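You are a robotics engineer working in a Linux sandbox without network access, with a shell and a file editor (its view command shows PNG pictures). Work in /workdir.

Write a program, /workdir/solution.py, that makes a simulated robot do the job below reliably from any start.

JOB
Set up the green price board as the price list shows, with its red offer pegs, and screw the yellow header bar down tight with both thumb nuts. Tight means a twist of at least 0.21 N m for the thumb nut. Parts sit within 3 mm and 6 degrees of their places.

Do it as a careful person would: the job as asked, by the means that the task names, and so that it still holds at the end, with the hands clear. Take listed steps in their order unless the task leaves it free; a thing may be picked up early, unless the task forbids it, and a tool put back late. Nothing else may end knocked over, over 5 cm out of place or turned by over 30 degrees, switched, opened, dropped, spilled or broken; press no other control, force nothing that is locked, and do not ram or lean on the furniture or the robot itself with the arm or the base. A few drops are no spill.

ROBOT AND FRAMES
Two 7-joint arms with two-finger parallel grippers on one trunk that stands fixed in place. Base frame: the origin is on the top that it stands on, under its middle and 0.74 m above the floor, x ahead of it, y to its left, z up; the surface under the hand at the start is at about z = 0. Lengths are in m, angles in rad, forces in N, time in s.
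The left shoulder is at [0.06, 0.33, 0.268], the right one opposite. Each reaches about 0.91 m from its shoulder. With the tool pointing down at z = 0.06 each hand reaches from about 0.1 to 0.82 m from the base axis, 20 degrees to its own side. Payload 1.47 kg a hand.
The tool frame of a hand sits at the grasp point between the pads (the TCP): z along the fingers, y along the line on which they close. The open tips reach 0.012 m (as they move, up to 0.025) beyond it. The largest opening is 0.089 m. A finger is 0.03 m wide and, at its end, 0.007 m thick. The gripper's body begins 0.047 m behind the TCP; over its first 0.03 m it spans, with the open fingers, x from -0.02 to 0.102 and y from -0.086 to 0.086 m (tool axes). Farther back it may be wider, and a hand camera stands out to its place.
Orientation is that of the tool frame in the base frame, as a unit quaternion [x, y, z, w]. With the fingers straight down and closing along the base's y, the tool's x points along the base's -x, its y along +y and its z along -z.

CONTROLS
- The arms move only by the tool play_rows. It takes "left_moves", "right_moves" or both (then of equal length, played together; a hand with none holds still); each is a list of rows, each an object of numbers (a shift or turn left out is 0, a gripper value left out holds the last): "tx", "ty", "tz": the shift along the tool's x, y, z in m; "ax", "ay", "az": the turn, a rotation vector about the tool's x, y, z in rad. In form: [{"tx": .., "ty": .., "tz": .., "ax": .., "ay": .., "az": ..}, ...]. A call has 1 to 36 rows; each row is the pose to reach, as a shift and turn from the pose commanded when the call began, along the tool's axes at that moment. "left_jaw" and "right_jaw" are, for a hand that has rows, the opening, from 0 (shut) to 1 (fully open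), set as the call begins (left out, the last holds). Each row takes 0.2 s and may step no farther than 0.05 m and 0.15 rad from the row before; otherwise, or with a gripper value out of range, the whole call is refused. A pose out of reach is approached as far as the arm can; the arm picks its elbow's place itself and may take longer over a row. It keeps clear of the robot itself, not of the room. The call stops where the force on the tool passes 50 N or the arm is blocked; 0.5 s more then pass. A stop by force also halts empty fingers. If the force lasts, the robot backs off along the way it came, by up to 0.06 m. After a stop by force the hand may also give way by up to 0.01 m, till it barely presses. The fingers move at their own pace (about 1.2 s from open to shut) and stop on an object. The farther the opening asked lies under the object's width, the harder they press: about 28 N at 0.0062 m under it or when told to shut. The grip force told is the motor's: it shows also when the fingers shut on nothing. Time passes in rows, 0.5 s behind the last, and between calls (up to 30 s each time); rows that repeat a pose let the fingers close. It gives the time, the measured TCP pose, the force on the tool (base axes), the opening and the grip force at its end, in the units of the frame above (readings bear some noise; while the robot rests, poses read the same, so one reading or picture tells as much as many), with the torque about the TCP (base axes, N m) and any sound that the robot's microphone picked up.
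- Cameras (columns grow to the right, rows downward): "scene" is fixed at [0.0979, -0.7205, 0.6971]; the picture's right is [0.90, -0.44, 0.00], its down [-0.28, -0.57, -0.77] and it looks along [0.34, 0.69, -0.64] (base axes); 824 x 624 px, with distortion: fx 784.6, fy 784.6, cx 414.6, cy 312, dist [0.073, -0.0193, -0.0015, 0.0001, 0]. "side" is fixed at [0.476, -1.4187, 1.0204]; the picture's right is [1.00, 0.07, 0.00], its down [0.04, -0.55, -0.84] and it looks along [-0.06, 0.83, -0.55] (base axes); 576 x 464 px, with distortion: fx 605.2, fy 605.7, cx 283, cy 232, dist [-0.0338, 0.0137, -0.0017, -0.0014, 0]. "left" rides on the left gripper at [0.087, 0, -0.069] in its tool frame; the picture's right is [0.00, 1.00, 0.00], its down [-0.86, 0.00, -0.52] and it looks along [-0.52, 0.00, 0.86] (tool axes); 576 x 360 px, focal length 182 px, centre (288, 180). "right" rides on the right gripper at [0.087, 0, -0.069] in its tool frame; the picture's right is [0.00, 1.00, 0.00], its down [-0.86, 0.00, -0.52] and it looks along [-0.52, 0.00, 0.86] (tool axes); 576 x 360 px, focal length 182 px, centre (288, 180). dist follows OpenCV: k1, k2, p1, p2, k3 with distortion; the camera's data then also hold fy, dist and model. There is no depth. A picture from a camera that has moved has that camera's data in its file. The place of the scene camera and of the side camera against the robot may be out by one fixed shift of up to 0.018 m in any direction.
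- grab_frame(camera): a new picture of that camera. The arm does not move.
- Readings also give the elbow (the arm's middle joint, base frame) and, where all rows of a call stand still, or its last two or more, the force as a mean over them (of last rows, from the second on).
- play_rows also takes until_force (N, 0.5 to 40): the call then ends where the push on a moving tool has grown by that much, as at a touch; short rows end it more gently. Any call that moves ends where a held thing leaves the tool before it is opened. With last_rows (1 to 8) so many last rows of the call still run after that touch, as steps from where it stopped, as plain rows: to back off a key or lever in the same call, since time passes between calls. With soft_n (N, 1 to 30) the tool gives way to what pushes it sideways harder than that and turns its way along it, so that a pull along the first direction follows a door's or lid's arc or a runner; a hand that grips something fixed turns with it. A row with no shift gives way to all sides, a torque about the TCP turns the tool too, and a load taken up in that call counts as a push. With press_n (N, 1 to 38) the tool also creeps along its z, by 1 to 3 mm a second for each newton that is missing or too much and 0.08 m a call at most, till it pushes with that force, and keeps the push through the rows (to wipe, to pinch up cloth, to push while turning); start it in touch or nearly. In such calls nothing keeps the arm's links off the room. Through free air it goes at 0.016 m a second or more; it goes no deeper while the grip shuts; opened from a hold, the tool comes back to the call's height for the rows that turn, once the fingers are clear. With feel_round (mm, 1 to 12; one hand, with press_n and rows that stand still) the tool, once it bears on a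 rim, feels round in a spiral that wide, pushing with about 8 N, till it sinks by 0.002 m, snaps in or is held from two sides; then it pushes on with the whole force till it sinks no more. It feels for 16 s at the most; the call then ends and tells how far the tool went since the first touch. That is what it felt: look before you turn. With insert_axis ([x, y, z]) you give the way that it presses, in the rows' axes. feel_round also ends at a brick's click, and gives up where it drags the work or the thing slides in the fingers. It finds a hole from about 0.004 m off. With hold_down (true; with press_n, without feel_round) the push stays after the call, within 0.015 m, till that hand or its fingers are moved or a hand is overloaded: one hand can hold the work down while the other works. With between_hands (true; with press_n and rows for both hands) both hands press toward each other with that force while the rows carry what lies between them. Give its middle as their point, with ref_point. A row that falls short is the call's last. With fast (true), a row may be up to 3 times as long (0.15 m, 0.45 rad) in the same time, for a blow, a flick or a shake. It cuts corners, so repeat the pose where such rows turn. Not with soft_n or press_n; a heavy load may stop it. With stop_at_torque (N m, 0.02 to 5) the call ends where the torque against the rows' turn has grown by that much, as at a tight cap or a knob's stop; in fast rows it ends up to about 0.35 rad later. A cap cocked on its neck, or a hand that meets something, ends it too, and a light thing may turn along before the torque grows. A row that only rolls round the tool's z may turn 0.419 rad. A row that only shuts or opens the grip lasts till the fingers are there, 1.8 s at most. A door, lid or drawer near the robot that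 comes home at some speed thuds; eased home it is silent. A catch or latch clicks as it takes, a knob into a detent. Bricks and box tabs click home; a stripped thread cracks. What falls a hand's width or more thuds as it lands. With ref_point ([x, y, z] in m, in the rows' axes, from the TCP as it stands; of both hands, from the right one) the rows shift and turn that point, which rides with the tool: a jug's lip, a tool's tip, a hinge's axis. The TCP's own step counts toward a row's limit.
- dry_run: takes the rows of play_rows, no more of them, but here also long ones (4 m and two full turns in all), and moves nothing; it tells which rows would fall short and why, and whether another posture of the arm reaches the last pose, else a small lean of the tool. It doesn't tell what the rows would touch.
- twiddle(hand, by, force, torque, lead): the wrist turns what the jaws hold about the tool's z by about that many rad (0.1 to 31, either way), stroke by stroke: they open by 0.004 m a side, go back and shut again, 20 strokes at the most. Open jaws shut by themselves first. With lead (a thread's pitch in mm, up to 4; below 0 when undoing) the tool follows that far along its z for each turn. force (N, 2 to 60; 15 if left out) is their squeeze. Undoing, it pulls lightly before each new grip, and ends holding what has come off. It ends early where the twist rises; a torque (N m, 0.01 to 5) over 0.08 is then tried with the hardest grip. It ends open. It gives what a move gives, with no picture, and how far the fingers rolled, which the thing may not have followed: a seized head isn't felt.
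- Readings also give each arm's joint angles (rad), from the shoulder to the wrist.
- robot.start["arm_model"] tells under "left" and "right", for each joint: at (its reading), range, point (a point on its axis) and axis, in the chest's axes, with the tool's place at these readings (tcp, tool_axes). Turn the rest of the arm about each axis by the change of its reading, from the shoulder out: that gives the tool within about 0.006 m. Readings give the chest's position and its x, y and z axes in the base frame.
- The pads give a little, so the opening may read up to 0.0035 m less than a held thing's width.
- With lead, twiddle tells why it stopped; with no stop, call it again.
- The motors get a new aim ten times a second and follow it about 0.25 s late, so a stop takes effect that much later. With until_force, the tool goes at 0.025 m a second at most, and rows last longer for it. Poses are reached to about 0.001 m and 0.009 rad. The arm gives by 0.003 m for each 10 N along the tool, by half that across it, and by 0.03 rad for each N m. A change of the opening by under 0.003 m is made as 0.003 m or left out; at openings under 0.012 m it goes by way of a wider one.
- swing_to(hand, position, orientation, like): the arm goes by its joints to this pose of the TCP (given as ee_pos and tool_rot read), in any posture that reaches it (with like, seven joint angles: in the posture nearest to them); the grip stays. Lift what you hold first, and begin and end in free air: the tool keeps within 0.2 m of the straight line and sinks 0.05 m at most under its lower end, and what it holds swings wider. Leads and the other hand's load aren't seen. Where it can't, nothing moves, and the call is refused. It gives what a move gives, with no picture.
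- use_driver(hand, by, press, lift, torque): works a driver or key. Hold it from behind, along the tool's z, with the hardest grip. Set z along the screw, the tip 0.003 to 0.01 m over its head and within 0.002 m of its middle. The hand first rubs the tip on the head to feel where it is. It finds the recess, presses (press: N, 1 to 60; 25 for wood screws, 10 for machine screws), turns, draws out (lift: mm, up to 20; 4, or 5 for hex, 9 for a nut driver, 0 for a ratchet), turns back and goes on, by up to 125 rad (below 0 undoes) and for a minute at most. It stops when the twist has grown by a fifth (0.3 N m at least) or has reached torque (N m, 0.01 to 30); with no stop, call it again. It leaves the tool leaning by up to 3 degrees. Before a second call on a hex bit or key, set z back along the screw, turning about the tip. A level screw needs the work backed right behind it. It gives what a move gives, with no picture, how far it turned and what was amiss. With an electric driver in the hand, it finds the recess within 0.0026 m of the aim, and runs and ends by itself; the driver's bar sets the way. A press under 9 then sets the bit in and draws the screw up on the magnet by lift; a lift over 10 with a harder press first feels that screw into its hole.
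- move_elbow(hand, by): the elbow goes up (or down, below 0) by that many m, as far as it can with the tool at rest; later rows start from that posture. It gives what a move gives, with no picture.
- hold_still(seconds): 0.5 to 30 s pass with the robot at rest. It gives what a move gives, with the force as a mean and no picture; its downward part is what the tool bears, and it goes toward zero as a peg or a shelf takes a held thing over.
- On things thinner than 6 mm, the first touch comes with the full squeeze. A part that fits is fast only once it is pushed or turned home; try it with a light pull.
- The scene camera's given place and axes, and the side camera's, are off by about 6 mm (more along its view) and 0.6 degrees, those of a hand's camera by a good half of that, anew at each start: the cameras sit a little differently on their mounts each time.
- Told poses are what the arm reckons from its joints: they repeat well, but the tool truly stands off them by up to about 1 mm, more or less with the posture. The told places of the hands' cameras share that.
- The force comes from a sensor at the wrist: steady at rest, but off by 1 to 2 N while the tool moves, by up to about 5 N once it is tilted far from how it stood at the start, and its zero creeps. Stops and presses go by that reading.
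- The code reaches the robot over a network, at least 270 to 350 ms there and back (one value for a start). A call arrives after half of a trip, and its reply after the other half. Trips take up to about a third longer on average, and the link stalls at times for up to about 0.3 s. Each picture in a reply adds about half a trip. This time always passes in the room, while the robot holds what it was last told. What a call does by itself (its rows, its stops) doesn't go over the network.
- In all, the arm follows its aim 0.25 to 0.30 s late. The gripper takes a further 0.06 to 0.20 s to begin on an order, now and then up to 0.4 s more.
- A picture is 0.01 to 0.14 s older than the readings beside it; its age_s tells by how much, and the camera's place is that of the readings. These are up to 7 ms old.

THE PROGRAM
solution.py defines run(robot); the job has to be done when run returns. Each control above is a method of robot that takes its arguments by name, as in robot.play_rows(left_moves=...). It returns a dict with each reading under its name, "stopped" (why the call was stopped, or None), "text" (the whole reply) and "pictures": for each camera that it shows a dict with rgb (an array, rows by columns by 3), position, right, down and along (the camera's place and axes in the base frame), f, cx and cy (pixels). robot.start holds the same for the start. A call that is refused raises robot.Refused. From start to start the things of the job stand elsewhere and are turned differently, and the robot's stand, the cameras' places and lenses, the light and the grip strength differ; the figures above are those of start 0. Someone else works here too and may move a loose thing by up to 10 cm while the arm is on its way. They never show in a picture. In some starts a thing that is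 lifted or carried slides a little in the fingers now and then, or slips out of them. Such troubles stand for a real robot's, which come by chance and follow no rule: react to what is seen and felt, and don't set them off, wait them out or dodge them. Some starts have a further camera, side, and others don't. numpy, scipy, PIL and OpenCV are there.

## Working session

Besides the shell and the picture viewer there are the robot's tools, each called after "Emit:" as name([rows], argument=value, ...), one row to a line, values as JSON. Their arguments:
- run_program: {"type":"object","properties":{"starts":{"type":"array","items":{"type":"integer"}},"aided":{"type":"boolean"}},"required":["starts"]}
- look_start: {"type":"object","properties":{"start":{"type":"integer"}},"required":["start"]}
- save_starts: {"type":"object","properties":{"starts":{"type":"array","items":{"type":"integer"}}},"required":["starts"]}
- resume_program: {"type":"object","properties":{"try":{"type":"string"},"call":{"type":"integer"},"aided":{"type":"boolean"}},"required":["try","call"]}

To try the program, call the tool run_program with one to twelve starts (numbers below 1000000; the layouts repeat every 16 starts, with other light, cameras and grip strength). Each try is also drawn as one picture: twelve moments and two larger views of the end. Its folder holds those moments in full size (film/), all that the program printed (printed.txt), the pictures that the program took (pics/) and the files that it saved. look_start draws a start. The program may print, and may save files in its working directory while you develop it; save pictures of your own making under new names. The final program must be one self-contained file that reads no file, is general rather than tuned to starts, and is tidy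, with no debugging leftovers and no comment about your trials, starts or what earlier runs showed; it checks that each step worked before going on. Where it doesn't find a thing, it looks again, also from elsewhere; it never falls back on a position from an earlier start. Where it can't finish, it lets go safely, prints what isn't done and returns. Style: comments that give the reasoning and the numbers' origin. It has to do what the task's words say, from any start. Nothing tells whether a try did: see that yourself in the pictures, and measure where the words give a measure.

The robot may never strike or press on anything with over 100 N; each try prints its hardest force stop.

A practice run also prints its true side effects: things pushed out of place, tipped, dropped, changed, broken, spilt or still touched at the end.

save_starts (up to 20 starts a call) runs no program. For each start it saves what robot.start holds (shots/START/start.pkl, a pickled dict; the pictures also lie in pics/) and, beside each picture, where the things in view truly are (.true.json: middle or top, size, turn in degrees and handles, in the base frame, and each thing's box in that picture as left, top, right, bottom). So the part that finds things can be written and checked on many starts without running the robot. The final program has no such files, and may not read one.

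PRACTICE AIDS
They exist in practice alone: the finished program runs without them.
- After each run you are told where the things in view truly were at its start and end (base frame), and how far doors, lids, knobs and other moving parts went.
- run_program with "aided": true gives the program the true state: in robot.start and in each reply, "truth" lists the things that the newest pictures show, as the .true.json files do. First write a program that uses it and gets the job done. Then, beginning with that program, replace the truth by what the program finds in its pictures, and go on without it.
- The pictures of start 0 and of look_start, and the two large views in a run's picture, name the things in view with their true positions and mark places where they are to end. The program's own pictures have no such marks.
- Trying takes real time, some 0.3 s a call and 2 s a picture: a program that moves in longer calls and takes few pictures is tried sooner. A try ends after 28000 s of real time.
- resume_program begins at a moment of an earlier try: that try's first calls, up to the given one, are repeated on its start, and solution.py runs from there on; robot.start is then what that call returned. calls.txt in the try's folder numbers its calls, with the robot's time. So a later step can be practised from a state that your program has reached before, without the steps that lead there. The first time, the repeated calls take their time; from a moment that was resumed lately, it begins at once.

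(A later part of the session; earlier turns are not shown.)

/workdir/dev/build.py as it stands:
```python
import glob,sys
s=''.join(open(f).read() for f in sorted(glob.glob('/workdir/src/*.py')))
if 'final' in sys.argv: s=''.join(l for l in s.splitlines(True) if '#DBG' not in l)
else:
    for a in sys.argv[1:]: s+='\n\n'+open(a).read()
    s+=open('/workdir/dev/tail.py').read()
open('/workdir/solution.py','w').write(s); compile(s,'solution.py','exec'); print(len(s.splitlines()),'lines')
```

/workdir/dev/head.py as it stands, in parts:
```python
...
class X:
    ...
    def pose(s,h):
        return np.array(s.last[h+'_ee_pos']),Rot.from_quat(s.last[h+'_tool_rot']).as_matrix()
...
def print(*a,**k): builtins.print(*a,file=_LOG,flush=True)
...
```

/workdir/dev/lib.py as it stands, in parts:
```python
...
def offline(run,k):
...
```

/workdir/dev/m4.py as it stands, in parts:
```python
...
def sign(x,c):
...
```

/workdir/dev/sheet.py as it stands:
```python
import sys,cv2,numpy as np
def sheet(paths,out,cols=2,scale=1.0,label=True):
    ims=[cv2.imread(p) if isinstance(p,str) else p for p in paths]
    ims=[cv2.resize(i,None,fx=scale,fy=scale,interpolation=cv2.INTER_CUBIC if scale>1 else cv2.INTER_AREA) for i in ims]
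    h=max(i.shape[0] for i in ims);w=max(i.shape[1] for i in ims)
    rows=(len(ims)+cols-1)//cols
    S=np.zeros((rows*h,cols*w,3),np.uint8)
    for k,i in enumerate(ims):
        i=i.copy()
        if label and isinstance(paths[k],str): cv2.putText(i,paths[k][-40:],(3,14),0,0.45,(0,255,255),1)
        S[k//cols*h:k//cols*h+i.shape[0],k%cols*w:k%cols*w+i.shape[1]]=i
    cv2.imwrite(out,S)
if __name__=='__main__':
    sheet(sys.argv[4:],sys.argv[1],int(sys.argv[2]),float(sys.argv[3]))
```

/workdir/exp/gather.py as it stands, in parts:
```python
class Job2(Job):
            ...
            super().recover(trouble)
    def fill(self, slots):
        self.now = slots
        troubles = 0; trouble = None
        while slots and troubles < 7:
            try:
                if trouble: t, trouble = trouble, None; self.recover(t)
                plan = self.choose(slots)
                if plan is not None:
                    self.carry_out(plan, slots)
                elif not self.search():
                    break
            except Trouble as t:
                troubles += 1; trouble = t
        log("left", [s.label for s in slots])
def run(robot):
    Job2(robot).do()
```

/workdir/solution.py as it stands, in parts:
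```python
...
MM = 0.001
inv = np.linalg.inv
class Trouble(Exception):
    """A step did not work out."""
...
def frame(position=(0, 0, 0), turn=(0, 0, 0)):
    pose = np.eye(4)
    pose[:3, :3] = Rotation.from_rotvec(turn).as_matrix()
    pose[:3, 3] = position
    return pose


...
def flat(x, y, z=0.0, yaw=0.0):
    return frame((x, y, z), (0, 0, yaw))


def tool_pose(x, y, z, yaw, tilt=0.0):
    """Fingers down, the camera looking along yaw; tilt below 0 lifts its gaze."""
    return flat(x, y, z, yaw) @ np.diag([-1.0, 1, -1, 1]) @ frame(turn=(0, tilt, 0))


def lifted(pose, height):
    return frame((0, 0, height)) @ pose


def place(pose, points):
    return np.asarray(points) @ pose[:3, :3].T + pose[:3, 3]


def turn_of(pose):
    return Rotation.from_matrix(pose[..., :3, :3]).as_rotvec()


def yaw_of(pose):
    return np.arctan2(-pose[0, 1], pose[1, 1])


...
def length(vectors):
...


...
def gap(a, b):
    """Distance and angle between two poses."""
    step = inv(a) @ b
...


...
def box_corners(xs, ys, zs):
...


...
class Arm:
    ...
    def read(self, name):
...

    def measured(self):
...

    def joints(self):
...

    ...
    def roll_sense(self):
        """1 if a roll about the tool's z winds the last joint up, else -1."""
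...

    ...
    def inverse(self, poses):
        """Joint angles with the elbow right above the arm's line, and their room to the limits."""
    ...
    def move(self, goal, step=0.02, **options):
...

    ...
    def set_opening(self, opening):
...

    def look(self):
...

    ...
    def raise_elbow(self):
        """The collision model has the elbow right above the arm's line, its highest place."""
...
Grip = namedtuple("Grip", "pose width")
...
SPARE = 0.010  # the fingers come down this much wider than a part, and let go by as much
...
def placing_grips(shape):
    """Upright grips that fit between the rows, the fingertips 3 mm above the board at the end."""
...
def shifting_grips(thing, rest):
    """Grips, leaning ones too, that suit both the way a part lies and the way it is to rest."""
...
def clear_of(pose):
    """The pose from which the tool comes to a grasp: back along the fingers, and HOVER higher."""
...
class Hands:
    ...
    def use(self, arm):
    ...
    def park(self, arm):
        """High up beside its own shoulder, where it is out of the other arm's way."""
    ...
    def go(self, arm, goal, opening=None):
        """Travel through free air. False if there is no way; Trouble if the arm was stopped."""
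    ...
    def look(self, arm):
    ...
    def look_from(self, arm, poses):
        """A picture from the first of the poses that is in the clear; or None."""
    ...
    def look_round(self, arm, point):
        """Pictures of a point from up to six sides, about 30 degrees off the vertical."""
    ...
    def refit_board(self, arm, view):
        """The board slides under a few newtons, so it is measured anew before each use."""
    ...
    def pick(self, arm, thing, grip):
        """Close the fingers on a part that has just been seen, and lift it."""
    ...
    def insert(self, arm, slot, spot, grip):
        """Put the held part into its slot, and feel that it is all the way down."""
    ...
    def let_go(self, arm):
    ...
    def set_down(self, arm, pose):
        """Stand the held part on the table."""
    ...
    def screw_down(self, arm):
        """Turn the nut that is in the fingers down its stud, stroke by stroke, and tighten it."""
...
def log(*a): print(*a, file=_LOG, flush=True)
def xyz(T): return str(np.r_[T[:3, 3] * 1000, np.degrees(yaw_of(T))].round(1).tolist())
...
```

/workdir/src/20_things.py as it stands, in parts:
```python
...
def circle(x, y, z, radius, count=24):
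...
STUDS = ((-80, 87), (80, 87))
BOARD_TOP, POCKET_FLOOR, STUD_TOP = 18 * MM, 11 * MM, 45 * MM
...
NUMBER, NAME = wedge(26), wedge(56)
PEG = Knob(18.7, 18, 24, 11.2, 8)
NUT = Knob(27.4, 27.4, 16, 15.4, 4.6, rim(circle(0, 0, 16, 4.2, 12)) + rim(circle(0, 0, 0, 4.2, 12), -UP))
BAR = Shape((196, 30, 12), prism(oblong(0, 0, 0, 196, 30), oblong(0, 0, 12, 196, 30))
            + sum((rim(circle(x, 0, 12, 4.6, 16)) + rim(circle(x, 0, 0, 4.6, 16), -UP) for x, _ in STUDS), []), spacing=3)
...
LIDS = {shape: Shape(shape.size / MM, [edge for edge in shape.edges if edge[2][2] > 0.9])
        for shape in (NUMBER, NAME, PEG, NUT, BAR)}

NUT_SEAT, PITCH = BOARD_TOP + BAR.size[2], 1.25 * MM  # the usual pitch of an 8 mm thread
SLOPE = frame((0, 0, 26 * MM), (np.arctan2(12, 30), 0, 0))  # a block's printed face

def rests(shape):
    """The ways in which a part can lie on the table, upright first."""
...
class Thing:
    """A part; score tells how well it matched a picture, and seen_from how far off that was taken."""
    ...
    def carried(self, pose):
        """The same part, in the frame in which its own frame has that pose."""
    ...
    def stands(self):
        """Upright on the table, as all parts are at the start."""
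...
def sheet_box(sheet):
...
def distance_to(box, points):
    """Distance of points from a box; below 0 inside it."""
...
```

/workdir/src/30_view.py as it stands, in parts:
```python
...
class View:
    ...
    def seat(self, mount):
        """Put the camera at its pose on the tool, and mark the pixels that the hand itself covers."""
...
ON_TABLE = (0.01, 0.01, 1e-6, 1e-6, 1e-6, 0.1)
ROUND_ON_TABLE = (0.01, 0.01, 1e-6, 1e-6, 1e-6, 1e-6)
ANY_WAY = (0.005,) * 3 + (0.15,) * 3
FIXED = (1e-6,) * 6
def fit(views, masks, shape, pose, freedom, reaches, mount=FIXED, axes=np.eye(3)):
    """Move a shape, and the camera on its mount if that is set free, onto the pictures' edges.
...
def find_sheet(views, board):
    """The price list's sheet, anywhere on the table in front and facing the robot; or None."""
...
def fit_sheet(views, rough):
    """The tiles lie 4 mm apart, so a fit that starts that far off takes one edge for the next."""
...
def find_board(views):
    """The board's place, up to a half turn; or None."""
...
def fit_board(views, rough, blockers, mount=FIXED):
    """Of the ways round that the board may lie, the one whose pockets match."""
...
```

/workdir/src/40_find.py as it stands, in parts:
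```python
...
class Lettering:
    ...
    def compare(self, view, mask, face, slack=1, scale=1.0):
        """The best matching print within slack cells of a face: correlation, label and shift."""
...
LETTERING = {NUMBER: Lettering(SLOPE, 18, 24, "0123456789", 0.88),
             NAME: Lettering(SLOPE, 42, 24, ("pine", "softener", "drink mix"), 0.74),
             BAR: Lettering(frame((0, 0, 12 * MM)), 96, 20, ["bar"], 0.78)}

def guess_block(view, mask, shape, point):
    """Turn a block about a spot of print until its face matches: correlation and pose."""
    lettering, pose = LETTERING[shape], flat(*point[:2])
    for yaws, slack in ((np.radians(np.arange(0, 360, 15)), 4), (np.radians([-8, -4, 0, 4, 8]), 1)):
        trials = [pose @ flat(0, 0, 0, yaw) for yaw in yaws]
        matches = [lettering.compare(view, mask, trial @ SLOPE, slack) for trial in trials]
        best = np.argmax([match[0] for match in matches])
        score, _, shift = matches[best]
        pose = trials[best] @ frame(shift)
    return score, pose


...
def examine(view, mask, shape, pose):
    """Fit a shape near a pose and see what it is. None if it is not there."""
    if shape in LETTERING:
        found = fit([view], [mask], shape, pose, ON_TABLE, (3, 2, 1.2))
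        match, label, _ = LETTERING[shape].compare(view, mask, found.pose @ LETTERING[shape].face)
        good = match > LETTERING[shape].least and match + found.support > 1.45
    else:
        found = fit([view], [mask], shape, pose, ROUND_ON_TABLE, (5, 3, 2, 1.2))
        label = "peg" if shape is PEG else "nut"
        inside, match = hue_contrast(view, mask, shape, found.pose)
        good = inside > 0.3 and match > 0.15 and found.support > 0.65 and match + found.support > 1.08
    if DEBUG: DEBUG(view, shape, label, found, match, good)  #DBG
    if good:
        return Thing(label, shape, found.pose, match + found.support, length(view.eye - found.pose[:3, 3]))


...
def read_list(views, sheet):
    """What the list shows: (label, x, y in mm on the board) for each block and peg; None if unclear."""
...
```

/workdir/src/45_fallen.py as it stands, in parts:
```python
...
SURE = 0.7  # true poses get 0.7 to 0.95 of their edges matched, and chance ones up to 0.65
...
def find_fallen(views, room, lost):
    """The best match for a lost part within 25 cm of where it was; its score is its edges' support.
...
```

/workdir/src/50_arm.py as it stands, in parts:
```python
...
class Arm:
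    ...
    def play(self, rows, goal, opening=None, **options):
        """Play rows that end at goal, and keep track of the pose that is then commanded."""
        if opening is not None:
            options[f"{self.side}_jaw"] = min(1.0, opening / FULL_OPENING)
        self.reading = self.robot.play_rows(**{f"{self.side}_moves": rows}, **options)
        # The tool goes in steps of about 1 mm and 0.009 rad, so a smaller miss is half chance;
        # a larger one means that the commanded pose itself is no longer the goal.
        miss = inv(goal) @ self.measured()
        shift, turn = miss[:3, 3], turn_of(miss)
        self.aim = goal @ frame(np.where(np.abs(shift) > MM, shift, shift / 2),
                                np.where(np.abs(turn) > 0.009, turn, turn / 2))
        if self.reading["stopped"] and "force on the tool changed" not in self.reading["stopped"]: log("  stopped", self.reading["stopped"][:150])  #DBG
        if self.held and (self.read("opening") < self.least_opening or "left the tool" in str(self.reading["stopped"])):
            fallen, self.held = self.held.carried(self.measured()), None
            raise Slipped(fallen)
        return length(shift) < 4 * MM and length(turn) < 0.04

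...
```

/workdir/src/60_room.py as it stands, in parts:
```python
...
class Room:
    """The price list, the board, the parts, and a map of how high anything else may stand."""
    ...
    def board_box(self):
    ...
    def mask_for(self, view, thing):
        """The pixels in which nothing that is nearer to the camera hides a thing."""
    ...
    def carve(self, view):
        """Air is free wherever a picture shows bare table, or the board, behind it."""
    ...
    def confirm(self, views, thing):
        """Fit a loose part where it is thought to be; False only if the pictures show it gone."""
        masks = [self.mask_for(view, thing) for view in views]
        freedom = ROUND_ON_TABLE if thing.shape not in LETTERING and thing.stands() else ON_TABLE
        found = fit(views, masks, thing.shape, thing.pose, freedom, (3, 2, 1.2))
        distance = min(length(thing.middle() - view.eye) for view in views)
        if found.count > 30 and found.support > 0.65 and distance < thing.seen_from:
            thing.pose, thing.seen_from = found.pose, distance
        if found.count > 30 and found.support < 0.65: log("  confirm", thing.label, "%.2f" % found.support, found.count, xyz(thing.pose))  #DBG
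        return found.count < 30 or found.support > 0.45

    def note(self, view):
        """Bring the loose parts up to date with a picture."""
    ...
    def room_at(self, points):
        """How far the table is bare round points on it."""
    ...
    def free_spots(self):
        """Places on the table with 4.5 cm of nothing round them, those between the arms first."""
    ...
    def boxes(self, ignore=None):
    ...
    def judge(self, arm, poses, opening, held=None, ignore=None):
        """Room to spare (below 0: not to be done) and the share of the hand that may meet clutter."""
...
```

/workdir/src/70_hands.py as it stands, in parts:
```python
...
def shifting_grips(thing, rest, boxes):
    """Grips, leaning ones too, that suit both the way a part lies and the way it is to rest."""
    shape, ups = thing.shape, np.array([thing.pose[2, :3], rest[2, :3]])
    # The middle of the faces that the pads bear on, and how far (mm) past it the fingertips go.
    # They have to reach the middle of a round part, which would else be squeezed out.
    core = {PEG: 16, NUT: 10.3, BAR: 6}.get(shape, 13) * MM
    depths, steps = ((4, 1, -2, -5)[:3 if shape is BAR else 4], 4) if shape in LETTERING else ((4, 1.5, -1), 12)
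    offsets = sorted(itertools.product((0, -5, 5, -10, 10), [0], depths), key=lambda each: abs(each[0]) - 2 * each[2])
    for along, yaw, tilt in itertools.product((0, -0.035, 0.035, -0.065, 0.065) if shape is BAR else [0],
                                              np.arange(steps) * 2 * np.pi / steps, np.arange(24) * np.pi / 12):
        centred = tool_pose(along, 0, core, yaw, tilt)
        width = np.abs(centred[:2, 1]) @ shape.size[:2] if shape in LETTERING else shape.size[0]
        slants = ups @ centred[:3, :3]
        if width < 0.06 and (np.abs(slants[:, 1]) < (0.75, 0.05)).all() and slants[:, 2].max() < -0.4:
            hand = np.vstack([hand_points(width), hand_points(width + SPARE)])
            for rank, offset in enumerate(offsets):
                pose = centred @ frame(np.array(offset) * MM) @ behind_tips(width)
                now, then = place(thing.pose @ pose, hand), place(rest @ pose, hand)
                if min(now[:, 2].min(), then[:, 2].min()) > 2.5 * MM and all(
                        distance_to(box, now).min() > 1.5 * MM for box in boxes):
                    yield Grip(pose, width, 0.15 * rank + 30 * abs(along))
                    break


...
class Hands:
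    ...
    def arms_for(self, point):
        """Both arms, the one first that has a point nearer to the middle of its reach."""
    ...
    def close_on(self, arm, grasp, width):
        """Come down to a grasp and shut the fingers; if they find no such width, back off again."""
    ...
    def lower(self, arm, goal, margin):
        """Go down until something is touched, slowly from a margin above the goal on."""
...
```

```bash
cd /workdir; python - <<'E'
p='src/40_find.py'; s=open(p).read()
s=s.replace('''def guess_block(''','''def freedom_of(shape):
    """How an upright part may move in a fit: a round one has no heading."""
    return ON_TABLE if shape in LETTERING else ON_TABLE[:5] + FIXED[5:]


def guess_block(''')
s=s.replace("found = fit([view], [mask], shape, pose, ROUND_ON_TABLE, (5, 3, 2, 1.2))","found = fit([view], [mask], shape, pose, freedom_of(shape), (5, 3, 2, 1.2))")
s=s.replace("found = fit([view], [mask], shape, pose, ON_TABLE, (3, 2, 1.2))","found = fit([view], [mask], shape, pose, freedom_of(shape), (3, 2, 1.2))")
open(p,'w').write(s)
p='src/30_view.py'; s=open(p).read()
s=s.replace("ROUND_ON_TABLE = (0.01, 0.01, 1e-6, 1e-6, 1e-6, 1e-6)\n","")
open(p,'w').write(s)
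p='src/60_room.py'; s=open(p).read()
s=s.replace("freedom = ROUND_ON_TABLE if thing.shape not in LETTERING and thing.stands() else ON_TABLE","freedom = freedom_of(thing.shape) if abs(thing.pose[2, 2]) > 0.99 else ON_TABLE")
open(p,'w').write(s)
p='src/20_things.py'; s=open(p).read()
s=s.replace("NUT_SEAT, PITCH = BOARD_TOP + BAR.size[2], 1.25 * MM  # the usual pitch of an 8 mm thread\n","")
open(p,'w').write(s)
E
cat > src/80_job.py <<'E'


# --------------------------------------------------------------------------------------
# The job
# --------------------------------------------------------------------------------------

# A place to fill: spot is the part's pose in the board's frame, entry the height at which its
# foot meets the rim or the stud's tip, slack how far above the spot it may come to rest.
Slot = namedtuple("Slot", "label shape spot entry slack")

# With a slot, target is the part's pose on the board; without, a place on the table to regrip it.
Plan = namedtuple("Plan", "cost arm thing grip slot target")

THREAD = 7.5 * MM  # a nut slides down its stud to this height above the bar before the thread takes


def slots_for(wanted):
    """The list's four steps, in their order."""
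    blocks, pegs = [], []
    for label, x, y in wanted:
        shape = PEG if label == "peg" else NUMBER if label.isdigit() else NAME
        slot = Slot(label, shape, flat(x * MM, y * MM, POCKET_FLOOR), BOARD_TOP, 2 * MM)
        (pegs if shape is PEG else blocks).append(slot)
    bar = Slot("bar", BAR, flat(0, STUDS[0][1] * MM, BOARD_TOP), STUD_TOP, 2 * MM)
    nuts = [Slot("nut", NUT, flat(x * MM, y * MM, BOARD_TOP + BAR.size[2] + THREAD), STUD_TOP, 3 * MM)
            for x, y in STUDS]
    return [blocks, pegs, [bar], nuts]


def cheapest(plans, count):
    return sorted((plan for plan in plans if plan.cost < np.inf), key=lambda plan: plan.cost)[:count]


class Job(Hands):
    def __init__(self, robot):
        super().__init__(robot)
        self.steps = None
        self.troubles = 0
        self.shaken = False     # a trouble has left the active arm where it was
        self.unchecked = False  # the board is due to be looked over
        self.slack_nut = None   # a nut that is on its stud but not yet tight, in the board's frame
        self.searched = []      # where the camera has been
        self.attempt = None     # the arm and the tool pose that are being tried
        self.failures = []      # attempts that did not work out

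    # ---- Getting to know the table

    def get_ready(self):
        """Rise above all things, unwind the wrists and clear the view."""
        for arm in self.arms:
            x, y, _ = arm.aim[:3, 3]
            unwind = 0.7 * arm.roll_sense() * np.sign(arm.joints()[6])
            arm.move(tool_pose(x - 0.03, y, 0.35, yaw_of(arm.aim) + unwind))
            arm.raise_elbow()
            self.park(arm)

    def overview(self, x):
        """Pictures from above the height of the price list, looking to both sides."""
        views = {}
        for arm in self.arms:
            poses = [tool_pose(x, arm.sign * y, 0.31, arm.sign * yaw)
                     for y, yaw in ((0.28, -np.pi / 2), (0, -np.pi / 2), (0.25, np.pi / 2))]
            views[arm] = list(filter(None, (self.look_from(arm, [pose]) for pose in poses)))
        return views

    def calibrate(self, arm):
        """Find how the camera sits on its mount, from pictures taken all round the board.

        Opposite headings tell the camera's shift from the board's place, and standpoints
        18 cm apart tell its turn from the board's.
        """
        views = self.look_round(self.room.board[:3, 3], [arm])
        found = fit_board(views, self.room.board, [sheet_box(self.room.sheet)], (0.004,) * 6)
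        log("calibrate", arm.side, len(views), xyz(found.pose), "%.2f" % found.support, found.correction[:3, 3] * 1000, turn_of(found.correction) * 1000)  #DBG
        if len(views) < 3 or found.support < 0.75:
            raise Trouble("the board could not be measured")
        self.room.board = found.pose
        arm.mount = arm.mount @ found.correction
        return views

    def survey(self):
        """Find the board and the price list, calibrate both cameras, and read the list."""
        room = self.room = Room(self.arms)
        views = self.overview((0.36, 0.30, 0.42)[self.troubles % 3])
        high = sum(views.values(), [])
        board = find_board(high)
        sheet = None if board is None else find_sheet(high, board)
        if sheet is None:
            raise Trouble("the board or the price list was not found")
        room.board, room.sheet = board, sheet
        for view in high:
            room.carve(view)
        for arm in self.arms[::-1]:
            views[arm] += self.calibrate(arm)
            for view in views[arm]:
                view.seat(arm.mount)
        views, sheet = sum(views.values(), []), find_sheet(high, room.board)
        room.sheet = fit_sheet(views, room.sheet if sheet is None else sheet)
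        wanted = read_list(views, room.sheet)
        if wanted is None:
            raise Trouble("the price list could not be read")
        for view in views:
            room.note(view)
        log("list", "".join(w[0][0] for w in wanted), xyz(room.sheet), sorted(t.label for t in room.loose), [t.label for t in room.lost])  #DBG
        self.steps, self.searched, room.lost = slots_for(wanted), [view.eye for view in views], []

    def search(self):
        """Look from one more place, near the board but away from the earlier ones. False if none is left."""
        places, middle = box_corners(np.arange(0.16, 0.75, 0.08), np.arange(-0.56, 0.6, 0.08), [0.2]), self.room.board[:3, 3]
        fresh = length(places[:, None, :2] - np.array(self.searched)[:, :2]).min(1)
        for index in np.argsort(0.25 * length(places - middle) - np.minimum(fresh, 0.16)):
            if fresh[index] > 0.1:
                spot = places[index]
                self.searched.append(spot)
                home = np.arctan2(*(middle - spot)[1::-1])
                view = self.look_from(self.arms_for(spot)[0],
                                      [tool_pose(*spot, home + turn) for turn in (np.pi, 1.6, -1.6, 0)])
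                if view is not None:
                    self.room.note(view)
                    log("search", self.active.side, spot * 1000, sorted(t.label for t in self.room.loose))  #DBG
                    return True
        return False

    def hunt(self, lost):
        """Look for a part round the place where it was lost, and then round places farther off."""
        room = self.room
        for offset in [np.zeros(3), *circle(0, 0, 0, 0.2, 6)]:
            found, views = lost.carried(frame(offset)), []
            # A weak match, or one far from the middle of the pictures, gets a second round of them.
            for _ in range(2):
                centre = found.middle() * (1, 1, 0)
                views += self.look_round(centre)
                views = sorted(views, key=lambda view: length(view.eye[:2] - centre[:2]))[:8]
                if len(views) > 1:
                    found = find_fallen(views, room, found)
                log("hunt", lost.label, centre * 1000, len(views), "%.2f" % found.score, xyz(found.pose), found.pose[2, :3])  #DBG
                if found.score < 0.3 or found.score > SURE and length(found.middle() - centre) < 0.08:
                    break
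            room.lost = [each for each in room.lost if each is not lost]
            room.loose += [found] * int(found.score > 0.55)
            # What fell may have pushed its neighbours aside.
            for view in views[:4]:
                room.note(view)
            if not self.lacks(lost.label):
                return
        raise Trouble(f"the {lost.label} was not found")

    def inspect(self):
        """Look the board over from all round; a part that is not in its place counts as lost."""
        room = self.room
        views = self.look_round(room.board[:3, 3])
        try:
            self.refit_board(views)
        except BoardTrouble:
            rough = find_board(views)
            if rough is None:
                raise
            room.board = rough @ flat(0, 0, 0, np.pi * (rough[:3, 0] @ room.board[:3, 0] < 0))
            self.refit_board(views)
        self.unchecked = False
        for thing in list(room.mounted):
            if not in_place(views, room, thing.carried(room.board)):
                print(f"The {thing.label} is not in its place.")
                room.mounted.remove(thing)
                room.lost.append(thing.carried(room.board))

    # ---- Choosing who takes what, and how

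    def open_steps(self):
        """For each step that is not yet done, its empty slots."""
        steps = [[slot for slot in step if all(gap(slot.spot, thing.pose)[0] > 0.01 for thing in self.room.mounted)]
                 for step in self.steps]
        return list(filter(None, steps))

    def lacks(self, label):
        """Whether more slots wait for such a part than are known to lie about."""
        return (sum(slot.label == label for step in self.open_steps() for slot in step)
                > sum(thing.label == label for thing in self.room.loose))

    def price(self, arm, pose, width, ignore=None):
        """What speaks against working at a pose: infinite if it is not to be done."""
        room, crowding = self.room.judge(arm, np.array([clear_of(pose), pose]), width + SPARE, ignore=ignore)
        if room < 0:
            return np.inf
        failures = sum(arm is other and np.less(gap(pose, failed), (0.01, 0.2)).all() for other, failed in self.failures)
        return (30 * crowding + 0.004 / (0.002 + room) + 0.3 * abs(arm.inverse(pose[None])[0][0, 6])
                + 3 * (1 + pose[2, 2]) + 0.5 * (arm is not self.active) + 6 * failures ** 2)

    def takes(self, thing, grips, count):
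        """The best ways for either arm to pick a part up."""
        return [plan for arm in self.arms for plan in cheapest(
            (Plan(grip.flaw + self.price(arm, thing.pose @ grip.pose, grip.width, thing), arm, thing, grip, None, None)
             for grip in grips), count)]

    def placing_plans(self, thing, slots):
        """Ways to take a part that is nearly upright straight to a slot."""
        turns = [0.0] if thing.shape in LETTERING else np.arange(12) * np.pi / 6
        for take in self.takes(thing, placing_grips(thing.shape), 2) if thing.pose[2, 2] > 0.9 else []:
            for slot, turn in itertools.product((slot for slot in slots if slot.label == thing.label), turns):
                spot = slot.spot @ flat(0, 0, 0, turn)
                cost = self.price(take.arm, self.room.board @ spot @ take.grip.pose, take.grip.width, thing)
                yield take._replace(cost=take.cost + cost, slot=slot, target=spot)

    def resting_plans(self, take, rest, count):
        """Ways to put a part down on one of the first few free places that have room for it."""
        for rank, spot in enumerate(itertools.islice(self.room.free_spots(), count)):
            for target in (flat(*spot, turn) @ rest for turn in np.arange(8) * np.pi / 4):
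                if self.room.room_at(place(target, take.thing.shape.points[::8]) * (1, 1, 0)).min() > 0.015:
                    cost = self.price(take.arm, target @ take.grip.pose, take.grip.width, take.thing)
                    yield take._replace(cost=take.cost + cost + 0.5 * rank + 20 * (1 - rest[2, 2]), target=target)

    def shifting_plans(self, thing):
        """Ways to move a part to a free place, upright or at least more so than it lies."""
        for rest in rests(thing.shape):
            if rest[2, 2] > min(0.9, thing.pose[2, 2] + 0.3) or not self.on_table(thing):
                for take in self.takes(thing, list(shifting_grips(thing, rest, self.room.boxes(thing))), 3):
                    yield from self.resting_plans(take, rest, 6 if thing.shape is BAR else 3)

    def on_table(self, thing):
        return distance_to(self.room.board_box(), place(thing.pose, thing.shape.points)).min() > 2 * MM

    def choose(self, slots):
        """Clear the board of fallen parts first. A failed attempt is repeated only after all other ways."""
        strays = [thing for thing in self.room.loose if not self.on_table(thing)]
        due = [thing for thing in self.room.loose if any(thing.label == slot.label for slot in slots)]
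        found = []
        for things, shift in itertools.product((strays, due), (False, True)):
            found += cheapest((plan for thing in things for plan in (
                self.shifting_plans(thing) if shift else self.placing_plans(thing, slots))), 1)
            if found and not self.has_failed(found[-1]):
                return found[-1]
        return next(iter(cheapest(found, 1)), None)

    # ---- The steps

    def target_pose(self, plan):
        return (self.room.board if plan.slot else np.eye(4)) @ plan.target @ plan.grip.pose

    def has_failed(self, plan):
        return self.times_failed(plan.arm, plan.thing.pose @ plan.grip.pose) or self.times_failed(plan.arm, self.target_pose(plan))

    def times_failed(self, arm, pose):
        return sum(arm is other and np.less(gap(pose, failed), (0.01, 0.2)).all() for other, failed in self.failures)

    def carry_out(self, plan):
        arm, thing, slot, room = plan.arm, plan.thing, plan.slot, self.room
        log("plan", thing.label, arm.side, xyz(thing.pose), "grip", xyz(plan.grip.pose), "%.2f" % plan.grip.pose[2, 2], "to", xyz(plan.target), "%.1f" % plan.cost, "t", arm.reading["clock"], "" if slot else "SHIFT %.1f>%.1f" % (thing.pose[2, 2], plan.target[2, 2]))  #DBG
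        self.use(arm)
        before = thing.pose
        self.attempt = arm, before @ plan.grip.pose
        if not self.go(arm, clear_of(before @ plan.grip.pose), plan.grip.width + SPARE):
            raise Trouble(f"there is no way to the {thing.label}")
        # Someone may have moved the part meanwhile; then it takes a new plan.
        room.note(self.look(arm))
        log("  close look", thing in room.loose, xyz(inv(before) @ thing.pose))  #DBG
        if thing not in room.loose or not np.less(gap(before, thing.pose), (0.008, 0.2)).all():
            return
        self.pick(arm, thing, plan.grip)
        self.attempt = arm, self.target_pose(plan)
        if slot is None:
            if not self.set_down(arm, plan.target):
                raise Trouble(f"there is no way to put the {thing.label} down")
            return
        self.insert(arm, slot, plan.target)
        if slot.shape is NUT:
            self.slack_nut = Thing(slot.label, NUT, lifted(slot.spot, -THREAD))
        else:
            self.mount(Thing(slot.label, slot.shape, slot.spot))
        self.let_go(arm)

    def mount(self, thing):
        """Count a part as in place; the board is looked over before the next step begins."""
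        steps = len(self.open_steps())
        self.room.mounted.append(thing)
        self.unchecked = len(self.open_steps()) < steps

    def tighten(self):
        nut = self.slack_nut.carried(self.room.board)
        plans = cheapest(self.takes(nut, placing_grips(NUT), 1), 1)
        if not plans:
            raise Trouble("the fingers do not fit round the nut")
        arm, grip = plans[0].arm, plans[0].grip
        self.use(arm)
        self.attempt = arm, nut.pose @ grip.pose
        if not self.go(arm, clear_of(nut.pose @ grip.pose), grip.width + SPARE):
            raise Trouble("there is no way to the nut")
        self.refit_board([self.look(arm)], nut)
        grasp = self.room.board @ self.slack_nut.pose @ grip.pose
        arm.move(clear_of(grasp))
        if not self.close_on(arm, grasp, grip.width):
            self.slack_nut = None
            self.room.lost.append(nut)
            raise Trouble("the nut is not on its stud")
        self.screw_down(arm)
        self.mount(self.slack_nut)
        self.slack_nut = None
        self.let_go(arm)

    def get_clear(self):
        """Get the active hand into free air and empty, and its arm to rest."""
        arm = self.active
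        if arm.held is None and arm.aim[2, 3] < 0.09:
            arm.set_opening(arm.read("opening") + SPARE)
        arm.move(lifted(arm.aim, max(0.0, 0.11 - arm.aim[2, 3])))
        if arm.held is not None:
            take = Plan(0, arm, arm.held, Grip(inv(arm.held.pose), arm.read("opening"), 0), None, None)
            plans = (plan for rest in rests(arm.held.shape) for plan in self.resting_plans(take, rest, 8))
            if not any(self.set_down(arm, plan.target) for plan in cheapest(plans, 12)):
                raise Trouble(f"there is no place to put the {arm.held.label} down")
        self.park(arm)

    def advance(self):
        """Do the next thing that is due; False when nothing is left."""
        room, self.attempt = self.room, None
        if self.shaken and self.active is not None:
            self.get_clear()
        self.shaken = False
        if self.steps is None:
            self.survey()
        elif any(self.lacks(thing.label) for thing in room.lost):
            self.hunt(next(thing for thing in room.lost if self.lacks(thing.label)))
        elif self.unchecked:
            self.inspect()
        elif self.slack_nut is not None:
            self.tighten()
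        elif self.open_steps():
            slots = self.open_steps()[0]
            plan = self.choose(slots)
            if plan is not None:
                self.carry_out(plan)
            elif not self.search():
                raise Trouble(f"the {slots[0].label} was not found or cannot be taken")
        else:
            return False
        return True

    def take_in(self, trouble):
        print(f"Trouble: {trouble}.")
        log("TROUBLE", type(trouble).__name__, trouble, self.active and xyz(self.active.measured()))  #DBG
        self.troubles += 1
        self.shaken = True
        self.unchecked |= isinstance(trouble, BoardTrouble)
        if isinstance(trouble, Slipped):
            self.room.lost.append(trouble.thing)
        elif self.attempt is not None:
            self.failures.append(self.attempt)

    def do(self):
        """Work until the job is done or has met too many troubles, and leave both hands clear."""
        self.get_ready()
        # The 17 parts take about 30 rounds if all goes well.
        for _ in range(150):
            try:
                if self.troubles > 15 or not self.advance():
                    break
            except Trouble as trouble:
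                self.take_in(trouble)
        for _ in range(3):
            try:
                if self.active is not None:
                    self.get_clear()
            except Trouble as trouble:
                self.take_in(trouble)
        if self.steps is None:
            print("Not done: nothing is set up.")
        elif self.open_steps():
            print("Not done:", ", ".join(slot.label for step in self.open_steps() for slot in step))
        else:
            print("All parts are in place." + " The last look at them failed." * self.unchecked)


def run(robot):
    Job(robot).do()
E
python - <<'E'
p='/workdir/src/80_job.py'; s=open(p).read()
s=s.replace('''        failures = sum(arm is other and np.less(gap(pose, failed), (0.01, 0.2)).all() for other, failed in self.failures)
''','').replace("6 * failures ** 2)","6 * self.times_failed(arm, pose))")
open(p,'w').write(s)
p='/workdir/src/45_fallen.py'; s=open(p).read()
s+='''

def in_place(views, room, thing):
    """Whether the upper face of a part on the board shows within 2.6 mm of its place, and rightly printed."""
    lid, masks = LIDS[thing.shape], [room.mask_for(view, thing) for view in views]
    freedom = ANY_WAY if thing.shape in LETTERING else ANY_WAY[:5] + FIXED[5:]
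    found = fit(views, masks, lid, thing.pose, freedom, (4, 3, 2, 1.2))
    miss = length(place(found.pose, lid.points) - place(thing.pose, lid.points)).max()
    score, label = 0, None
    if thing.shape in LETTERING:
        lettering = LETTERING[thing.shape]
        score, label, _ = max((lettering.compare(view, mask, found.pose @ lettering.face, 2)
                               for view, mask in zip(views, masks)), key=lambda match: match[0])
    log("  check", thing.label, "s%.2f n%d d%.1f" % (found.support, found.count, miss * 1000), label, "%.2f" % score)  #DBG
    return found.support > 0.55 and miss < 2.6 * MM and (label == thing.label or score < 0.88)
'''
open(p,'w').write(s)
E
grep -n "ROUND_ON\|BoardLost\|PITCH\|NUT_SEAT\|TIPS" src/*.py; python dev/build.py; python -m pyflakes solution.py 2>&1 | head
```

```text
2018 lines
python3.13: No module named pyflakes
```

```bash
cd /workdir; python - <<'E'
p='/workdir/src/80_job.py'; s=open(p).read()
def rep(a,b):
    global s
    assert s.count(a)==1,(a,s.count(a)); s=s.replace(a,b)
rep('''        """Ways to move a part to a free place, upright or at least more so than it lies."""
        for rest in rests(thing.shape):
            if rest[2, 2] > min(0.9, thing.pose[2, 2] + 0.3) or not self.on_table(thing):
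                for take in self.takes(thing, list(shifting_grips(thing, rest, self.room.boxes(thing))), 3):
                    yield from self.resting_plans(take, rest, 6 if thing.shape is BAR else 3)
''','''        """The best way to move a part to a free place, as upright as one move can get it."""
        for rest in sorted(rests(thing.shape), key=lambda pose: -pose[2, 2]):
            takes = self.takes(thing, list(shifting_grips(thing, rest, self.room.boxes(thing))), 3)
            plans = cheapest((plan for take in takes for plan in self.resting_plans(take, rest, 3)), 1)
            if plans:
                return plans
        return []
''')
rep('''        for rank, spot in enumerate(itertools.islice(self.room.free_spots(), count)):
            for target in (flat(*spot, turn) @ rest for turn in np.arange(8) * np.pi / 4):
                if self.room.room_at(place(target, take.thing.shape.points[::8]) * (1, 1, 0)).min() > 0.015:
                    cost = self.price(take.arm, target @ take.grip.pose, take.grip.width, take.thing)
                    yield take._replace(cost=take.cost + cost + 0.5 * rank + 20 * (1 - rest[2, 2]), target=target)
''','''        outline, found = take.thing.shape.points[::8], 0
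        for spot in self.room.free_spots():
            targets = [flat(*spot, turn) @ rest for turn in np.arange(8) * np.pi / 4]
            rooms = self.room.room_at(np.array([place(target, outline) for target in targets]) * (1, 1, 0)).min(1)
            for target in itertools.compress(targets, rooms > 0.015):
                cost = self.price(take.arm, target @ take.grip.pose, take.grip.width, take.thing)
                yield take._replace(cost=take.cost + cost + 0.5 * found + 20 * (1 - rest[2, 2]), target=target)
            found += rooms.max() > 0.015
            if found == count:
                break
''')
rep('''            rough = find_board(views)
''','''            rough = find_board(views) if views else None
''')
rep('''        for thing in list(room.mounted):
            if not in_place(views, room, thing.carried(room.board)):
                print(f"The {thing.label} is not in its place.")
                room.mounted.remove(thing)
                room.lost.append(thing.carried(room.board))
''','''        self.doubts = [thing for thing in room.mounted if not in_place(views, room, thing.carried(room.board))]
        # A pull at what is screwed on would lift the board. And where a part still looks wrong
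        # after it has been put in three times, the feel is trusted over the pictures.
        fastened = (BAR, NUT) if self.slack_nut or any(thing.shape is NUT for thing in room.mounted) else ()
        for thing in self.doubts:
            if thing.shape not in fastened and self.redone.count(thing.label) < 2:
                log("UNMOUNT", thing.label)  #DBG
                self.redone.append(thing.label)
                room.mounted.remove(thing)
                room.lost.append(thing.carried(room.board))
''')
rep('''        self.slack_nut = None   # a nut''','''        self.doubts = []        # parts that did not show in their places when it last was
        self.redone = []        # labels of the parts that were taken out again for that
        self.slack_nut = None   # a nut''')
rep('''            room.loose += [found] * int(found.score > 0.55)
''','''            if found.score > 0.55:
                room.loose.append(Thing(found.label, found.shape, found.pose, seen_from=0.2))
''')
rep('''                raise Trouble(f"there is no place to put the {arm.held.label} down")
''','''                held = arm.held.carried(arm.aim)
                self.lower(arm, lifted(arm.aim, -place(held.pose, held.shape.points)[:, 2].min()), 0.05)
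                self.room.lost.append(held)
                self.let_go(arm)
''')
rep('''            slots = self.open_steps()[0]
            plan = self.choose(slots)
            if plan is not None:
                self.carry_out(plan)
            elif not self.search():
                raise Trouble(f"the {slots[0].label} was not found or cannot be taken")
''','''            self.fill(self.open_steps()[0])
''')
rep('''    def advance(self):''','''    def fill(self, slots):
        """Bring one part nearer to its slot, or else learn more about one."""
        room, plan = self.room, self.choose(slots)
        if plan is not None:
            return self.carry_out(plan)
        missing = [slot for slot in slots if self.lacks(slot.label)]
        if not missing:
            thing = next(thing for thing in room.loose if thing.label == slots[0].label)
            room.loose.remove(thing)
            room.lost.append(thing)
            raise Trouble(f"the {thing.label} cannot be taken as it seems to lie")
        if not self.search():
            room.lost.append(Thing(missing[0].label, missing[0].shape, room.board))
            raise Trouble(f"the {missing[0].label} stands nowhere on the table")

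    def advance(self):''')
a=s.index('    def take_in(')
s=s[:a]+'''    def dare(self, action):
        """What an action returns; or True, with the consequences noted, if it runs into trouble."""
        try:
            return action()
        except Trouble as trouble:
            print(f"Trouble: {trouble}.")
            log("TROUBLE", type(trouble).__name__, trouble, self.active and xyz(self.active.measured()))  #DBG
            self.troubles, self.shaken = self.troubles + 1, True
            self.unchecked |= isinstance(trouble, BoardTrouble)
            if isinstance(trouble, Slipped):
                self.room.lost.append(trouble.thing)
            elif self.attempt is not None:
                self.failures.append(self.attempt)
            return True

    def do(self):
        """Work until the job is done or has met too many troubles, and leave both hands clear."""
        self.dare(self.get_ready)
        # The 17 parts take about 30 rounds if all goes well.
        for _ in range(150):
            if self.troubles > 15 or not self.dare(self.advance):
                break
        for _ in range(3):
            if self.active is not None:
                self.dare(self.get_clear)
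        if self.steps is None:
            print("Not done: nothing is set up.")
        elif self.open_steps():
            print("Not done:", ", ".join(slot.label for step in self.open_steps() for slot in step))
        elif self.doubts or self.unchecked:
            print("Put in, but not seen in place:", ", ".join(thing.label for thing in self.doubts) or "the last part")
        else:
            print("The board is set up and both nuts are tight.")


def run(robot):
    Job(robot).do()
'''
open(p,'w').write(s)
p='/workdir/src/50_arm.py'; s=open(p).read()
rep('''        self.reading = self.robot.play_rows(**{f"{self.side}_moves": rows}, **options)
''','''        try:
            self.reading = self.robot.play_rows(**{f"{self.side}_moves": rows}, **options)
        except self.robot.Refused as refusal:
            raise Trouble(f"a move was refused: {refusal}")
''')
open(p,'w').write(s)
E
python dev/build.py; cat > dev/t_plan.py <<'E'
import sys; sys.path.insert(0,"/workdir/dev")
from lib import *
J=offline('025_start21',14); J.steps=slots_for([(l,x,y) for l,x,y in zip(['pine', '1', '2', '0', 'peg', 'softener', '1', '7', '5', 'drink mix', '3', '4', '9', 'peg'],[-62,-12,19,50,83,-62,-12,19,50,-62,-12,19,50,83],[22]*5+[-30]*4+[-82]*5)])
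def show(p,t): print(p and (p.thing.label,p.arm.side,'%.1f'%p.cost,xyz(p.grip.pose),'%.2f'%p.grip.pose[2,2],xyz(p.target),p.target[2,2].round(1),bool(p.slot)),'%.1fs'%(time.time()-t))
for st in J.steps:
    t=time.time(); show(J.choose(st),t)
for l in ('2','pine','peg','nut','bar'):
    th=next(x for x in J.room.loose if x.label==l); P=th.pose
    for r in rests(th.shape):
        th.pose=flat(*P[:3,3],0.4)@r; t=time.time(); print(r[2,:3].round(1),end=' '); show(next(iter(J.shifting_plans(th)),None),t)
    th.pose=P
E
python dev/t_plan.py
```

```text
2049 lines
('1', 'right', '7.0', array([ 0.  ,  0.  , 34.97, -0.  ]), '-1.00', array([-12., -30.,  11.,  -0.]), np.float64(1.0), True) 1.5s
('peg', 'left', '6.5', array([  0. ,   0. ,  34.6, 180. ]), '-1.00', array([ 83., -82.,  11.,  30.]), np.float64(1.0), True) 2.1s
('bar', 'right', '18.7', array([ 0.  ,  0.  , 27.97, -0.  ]), '-1.00', array([ 0., 87., 18., -0.]), np.float64(1.0), True) 0.1s
('nut', 'right', '16.5', array([  0. ,   0. ,  29.9, 180. ]), '-1.00', array([-80. ,  87. ,  37.5, 150. ]), np.float64(1.0), True) 1.4s
[0. 0. 1.] ('2', 'left', '12.6', array([  5.38,  -0.  ,  33.06, 180.  ]), '-0.97', array([236.,   2.,   0., -45.]), np.float64(1.0), False) 3.9s
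[ 0.   0.4 -0.9] ('2', 'right', '37.4', array([  0.  ,  17.65,  -2.08, -90.  ]), '0.26', array([236.,  18.,  15.,  -0.]), np.float64(0.0), False) 3.0s
[0. 1. 0.] ('2', 'right', '20.3', array([  0.  ,  19.06,  32.06, -90.  ]), '-0.71', array([236.,   2.,   0., 135.]), np.float64(1.0), False) 1.8s
[-1.  0.  0.] ('2', 'left', '17.1', array([-18.93,   0.  ,  31.93, 180.  ]), '-0.71', array([236.,   2.,   0., 180.]), np.float64(1.0), False) 1.0s
[-0. -1.  0.] ('2', 'left', '11.6', array([ -0.  , -19.06,  32.06, -90.  ]), '-0.71', array([236.,   2.,   0.,  90.]), np.float64(1.0), False) 1.0s
[ 1. -0.  0.] ('2', 'left', '33.1', array([ 20.06,  -0.  ,   7.62, 180.  ]), '0.26', array([247.31,  -9.31,  13.  , -45.  ]), np.float64(0.0), False) 2.0s
[0. 0. 1.] ('pine', 'left', '3.2', array([ 0.  ,  0.  , 30.71, 90.  ]), '-1.00', array([236.,   2.,   0.,  45.]), np.float64(1.0), False) 3.2s
[ 0.   0.4 -0.9] ('pine', 'right', '27.3', array([  0.  ,  14.65,  -1.65, -90.  ]), '0.71', array([224.69,  -9.31,  15.  , 135.  ]), np.float64(0.0), False) 2.0s
[0. 1. 0.] ('pine', 'right', '9.3', array([  0.  ,  16.77,  29.77, -90.  ]), '-0.71', array([236.,   2.,   0., 135.]), np.float64(1.0), False) 1.4s
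[-1.  0.  0.] ('pine', 'right', '21.6', array([-18.93,   0.  ,  31.93, 180.  ]), '-0.71', array([236.,   2.,   0., 135.]), np.float64(1.0), False) 1.9s
[-0. -1.  0.] ('pine', 'right', '7.9', array([ -0.  , -16.77,  29.77,  90.  ]), '-0.71', array([236.,   2.,   0., -45.]), np.float64(1.0), False) 2.1s
[ 1. -0.  0.] ('pine', 'right', '38.2', array([ 17.99,  -0.  ,   2.61, 180.  ]), '0.50', array([252.,   2.,  28.,  -0.]), np.float64(0.0), False) 2.6s
[0. 0. 1.] ('peg', 'left', '5.7', array([  0. ,   0. ,  37.1, 150. ]), '-1.00', array([236.,   2.,   0., -45.]), np.float64(1.0), False) 4.9s
[-0.  0. -1.] ('peg', 'left', '46.8', array([  -0. ,   -0. ,   -5.1, -150. ]), '1.00', array([236.,   2.,  24., -45.]), np.float64(-1.0), False) 6.5s
[-1.  0.  0.] ('peg', 'right', '29.3', array([-21.1,   0. ,  16. , 180. ]), '-0.00', array([236.  , -10.  ,   9.31,  90.  ]), np.float64(0.0), False) 3.8s
[0. 0. 1.] ('nut', 'left', '3.5', array([  4.68,  -2.7 ,  30.49, 150.  ]), '-0.97', array([236.,   2.,   0., -45.]), np.float64(1.0), False) 6.3s
[-0.  0. -1.] ('nut', 'left', '44.0', array([  -5.81,   -3.35,  -14.72, -150.  ]), '0.97', array([236.,   2.,  16., -45.]), np.float64(-1.0), False) 5.7s
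[-1.  0.  0.] ('nut', 'right', '22.6', array([-20.19,   0.  ,  15.71, 180.  ]), '-0.26', array([236. ,  -6. ,  13.7,  90. ]), np.float64(0.0), False) 3.6s
[0. 0. 1.] ('bar', 'right', '4.9', array([-35.  ,   0.  ,  29.77, 180.  ]), '-1.00', array([116.,   2.,   0., 135.]), np.float64(1.0), False) 4.3s
[ 0.  0. -1.] ('bar', 'right', '44.9', array([-35.  ,   0.  , -17.77,  -0.  ]), '1.00', array([116.,   2.,  12., -45.]), np.float64(-1.0), False) 4.6s
[0. 1. 0.] None 0.1s
```

```bash
cd /workdir; python - <<'E'
p='/workdir/src/70_hands.py'; s=open(p).read()
def rep(a,b):
    global s
    assert s.count(a)==1,(a,s.count(a)); s=s.replace(a,b)
rep('''    # The middle of the faces that the pads bear on, and how far (mm) past it the fingertips go.
    # They have to reach the middle of a round part, which would else be squeezed out.
    core = {PEG: 16, NUT: 10.3, BAR: 6}.get(shape, 13) * MM
    depths, steps = ((4, 1, -2, -5)[:3 if shape is BAR else 4], 4) if shape in LETTERING else ((4, 1.5, -1), 12)
    offsets = sorted(itertools.product((0, -5, 5, -10, 10), [0], depths), key=lambda each: abs(each[0]) - 2 * each[2])
''','''    # A height on the part's axis, and how far (mm) past it the fingertips may go. The pads
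    # have to bear on at least 4 mm of a round part's axis, or it would be squeezed out.
    core = {PEG: 19, NUT: 12, BAR: 6}.get(shape, 13) * MM
    depths, steps = ((4, 1, -2, -5)[:3 if shape is BAR else 4], 4) if shape in LETTERING else ((6, 4, 2, 1, 0), 12)
    offsets = sorted(itertools.product(range(-10, 11, 2), [0], depths), key=lambda each: abs(each[0]) - 2 * each[2])
''')
rep('''                if min(now[:, 2].min(), then[:, 2].min()) > 2.5 * MM and all(
                        distance_to(box, now).min() > 1.5 * MM for box in boxes):
                    yield Grip(pose, width, 0.15 * rank + 30 * abs(along))
''','''                if now[:, 2].min() > 2 * MM and then[:, 2].min() > 1.2 * MM and all(
                        distance_to(box, now).min() > 1.5 * MM for box in boxes):
                    yield Grip(pose, width, 0.06 * rank + 30 * abs(along))
''')
rep('''    shape, ups = thing.shape, np.array([thing.pose[2, :3], rest[2, :3]])
''','''    shape, ups = thing.shape, np.array([thing.pose[2, :3], rest[2, :3]])
    boxes = [box for box in boxes if distance_to(box, thing.middle()) < 0.16]
''')
open(p,'w').write(s)
E
sed -i "s/for l in ('2','pine','peg','nut','bar')/for l in ('peg','nut')/; s/flat(\*P\[:3,3\],0.4)/flat(0.3,-0.28,0,0.4)/" dev/t_plan.py; python dev/t_plan.py | tail -6; python dev/build.py
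```

```text
[0. 0. 1.] ('peg', 'right', '2.4', array([   0. ,    0. ,   38.1, -120. ]), '-1.00', array([236.,   2.,   0.,  -0.]), np.float64(1.0), False) 7.3s
[-0.  0. -1.] ('peg', 'right', '44.0', array([ -0. ,   0. ,  -4.1, 120. ]), '1.00', array([236.,   2.,  24.,  -0.]), np.float64(-1.0), False) 4.8s
[-1.  0.  0.] None 0.7s
[0. 0. 1.] ('nut', 'right', '2.8', array([   0. ,    0. ,   30.9, -120. ]), '-1.00', array([236.,   2.,   0.,  -0.]), np.float64(1.0), False) 6.0s
[-0.  0. -1.] ('nut', 'right', '44.4', array([ -0. ,   0. , -11.9, 120. ]), '1.00', array([236.,   2.,  16.,  -0.]), np.float64(-1.0), False) 4.4s
[-1.  0.  0.] ('nut', 'right', '24.2', array([-24.9,   0. ,  12. , 180. ]), '-0.00', array([236. ,  -6. ,  13.7,  90. ]), np.float64(0.0), False) 2.0s
2050 lines
```

```bash
cd /workdir; cat > dev/t_plan2.py <<'E'
import sys; sys.path.insert(0,"/workdir/dev")
from lib import *
J=offline('025_start21',14)
for sh in (PEG,NUT):
    R=list(rests(sh)); th=Thing('x',sh,flat(0.3,-0.45,0,0.4)@R[2]); print(R[2].round(4))
    for g in shifting_grips(th,R[0],[]):
        P=th.pose@g.pose
        print(xyz(g.pose),g.pose[2,2].round(2),g.flaw,[np.round(J.room.judge(a,P[None],g.width+SPARE),4) for a in J.arms[1:]],[a.inverse(P[None])[1] for a in J.arms[1:]], 'place',np.round([J.room.judge(J.arms[1],(flat(.3,-.45,0,t)@R[0]@g.pose)[None],g.width+SPARE)[0] for t in np.arange(8)*np.pi/4],4)*1000)
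E
python dev/t_plan2.py
```

```text
[[ 0.    0.    1.   -0.01]
 [ 0.    1.    0.   -0.  ]
 [-1.    0.    0.    0.01]
 [ 0.    0.    0.    1.  ]]
[-21.28   0.    31.8   -0.  ] -0.71 2.46 [array([-1.,  1.])] [array([0.01])] place [-1000.      2.6     2.6     2.6     2.6     2.6     2.6 -1000. ]
[-19.21   0.    32.27  -0.  ] -0.87 2.16 [array([-1.,  1.])] [array([-0.04])] place [2.2 2.2 2.2 2.2 2.2 2.2 2.2 2.2]
[-21.99   0.    29.68 180.  ] -0.71 2.2199999999999998 [array([0.  , 0.95])] [array([0.8])] place [-1000.      0.4     0.4 -1000.  -1000.      0.4     0.4 -1000. ]
[-22.     0.    27.09 180.  ] -0.5 1.38 [array([0.  , 0.95])] [array([0.59])] place [-1000. -1000. -1000. -1000. -1000. -1000. -1000. -1000.]
[[ 0.    0.    1.   -0.01]
 [ 0.    1.    0.   -0.  ]
 [-1.    0.    0.    0.01]
 [ 0.    0.    0.    1.  ]]
[-17.61   0.    29.61  -0.  ] -0.71 1.5 [array([-1.,  1.])] [array([0.01])] place [-1000.      0.7     0.7     0.7     0.7     0.7     0.7 -1000. ]
[-14.18   0.    32.56  -0.  ] -0.87 1.98 [array([-1.,  1.])] [array([-0.04])] place [2.9 2.9 2.9 2.9 2.9 2.9 2.9 2.9]
[-17.61   0.    29.61 180.  ] -0.71 1.5 [array([0.  , 0.95])] [array([0.82])] place [-1000.      0.7     0.7 -1000.  -1000.      0.7     0.7 -1000. ]
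[-17.83   0.    26.91 180.  ] -0.5 1.6199999999999999 [array([0.  , 0.94])] [array([0.61])] place [-1000. -1000. -1000. -1000. -1000. -1000. -1000. -1000.]
```

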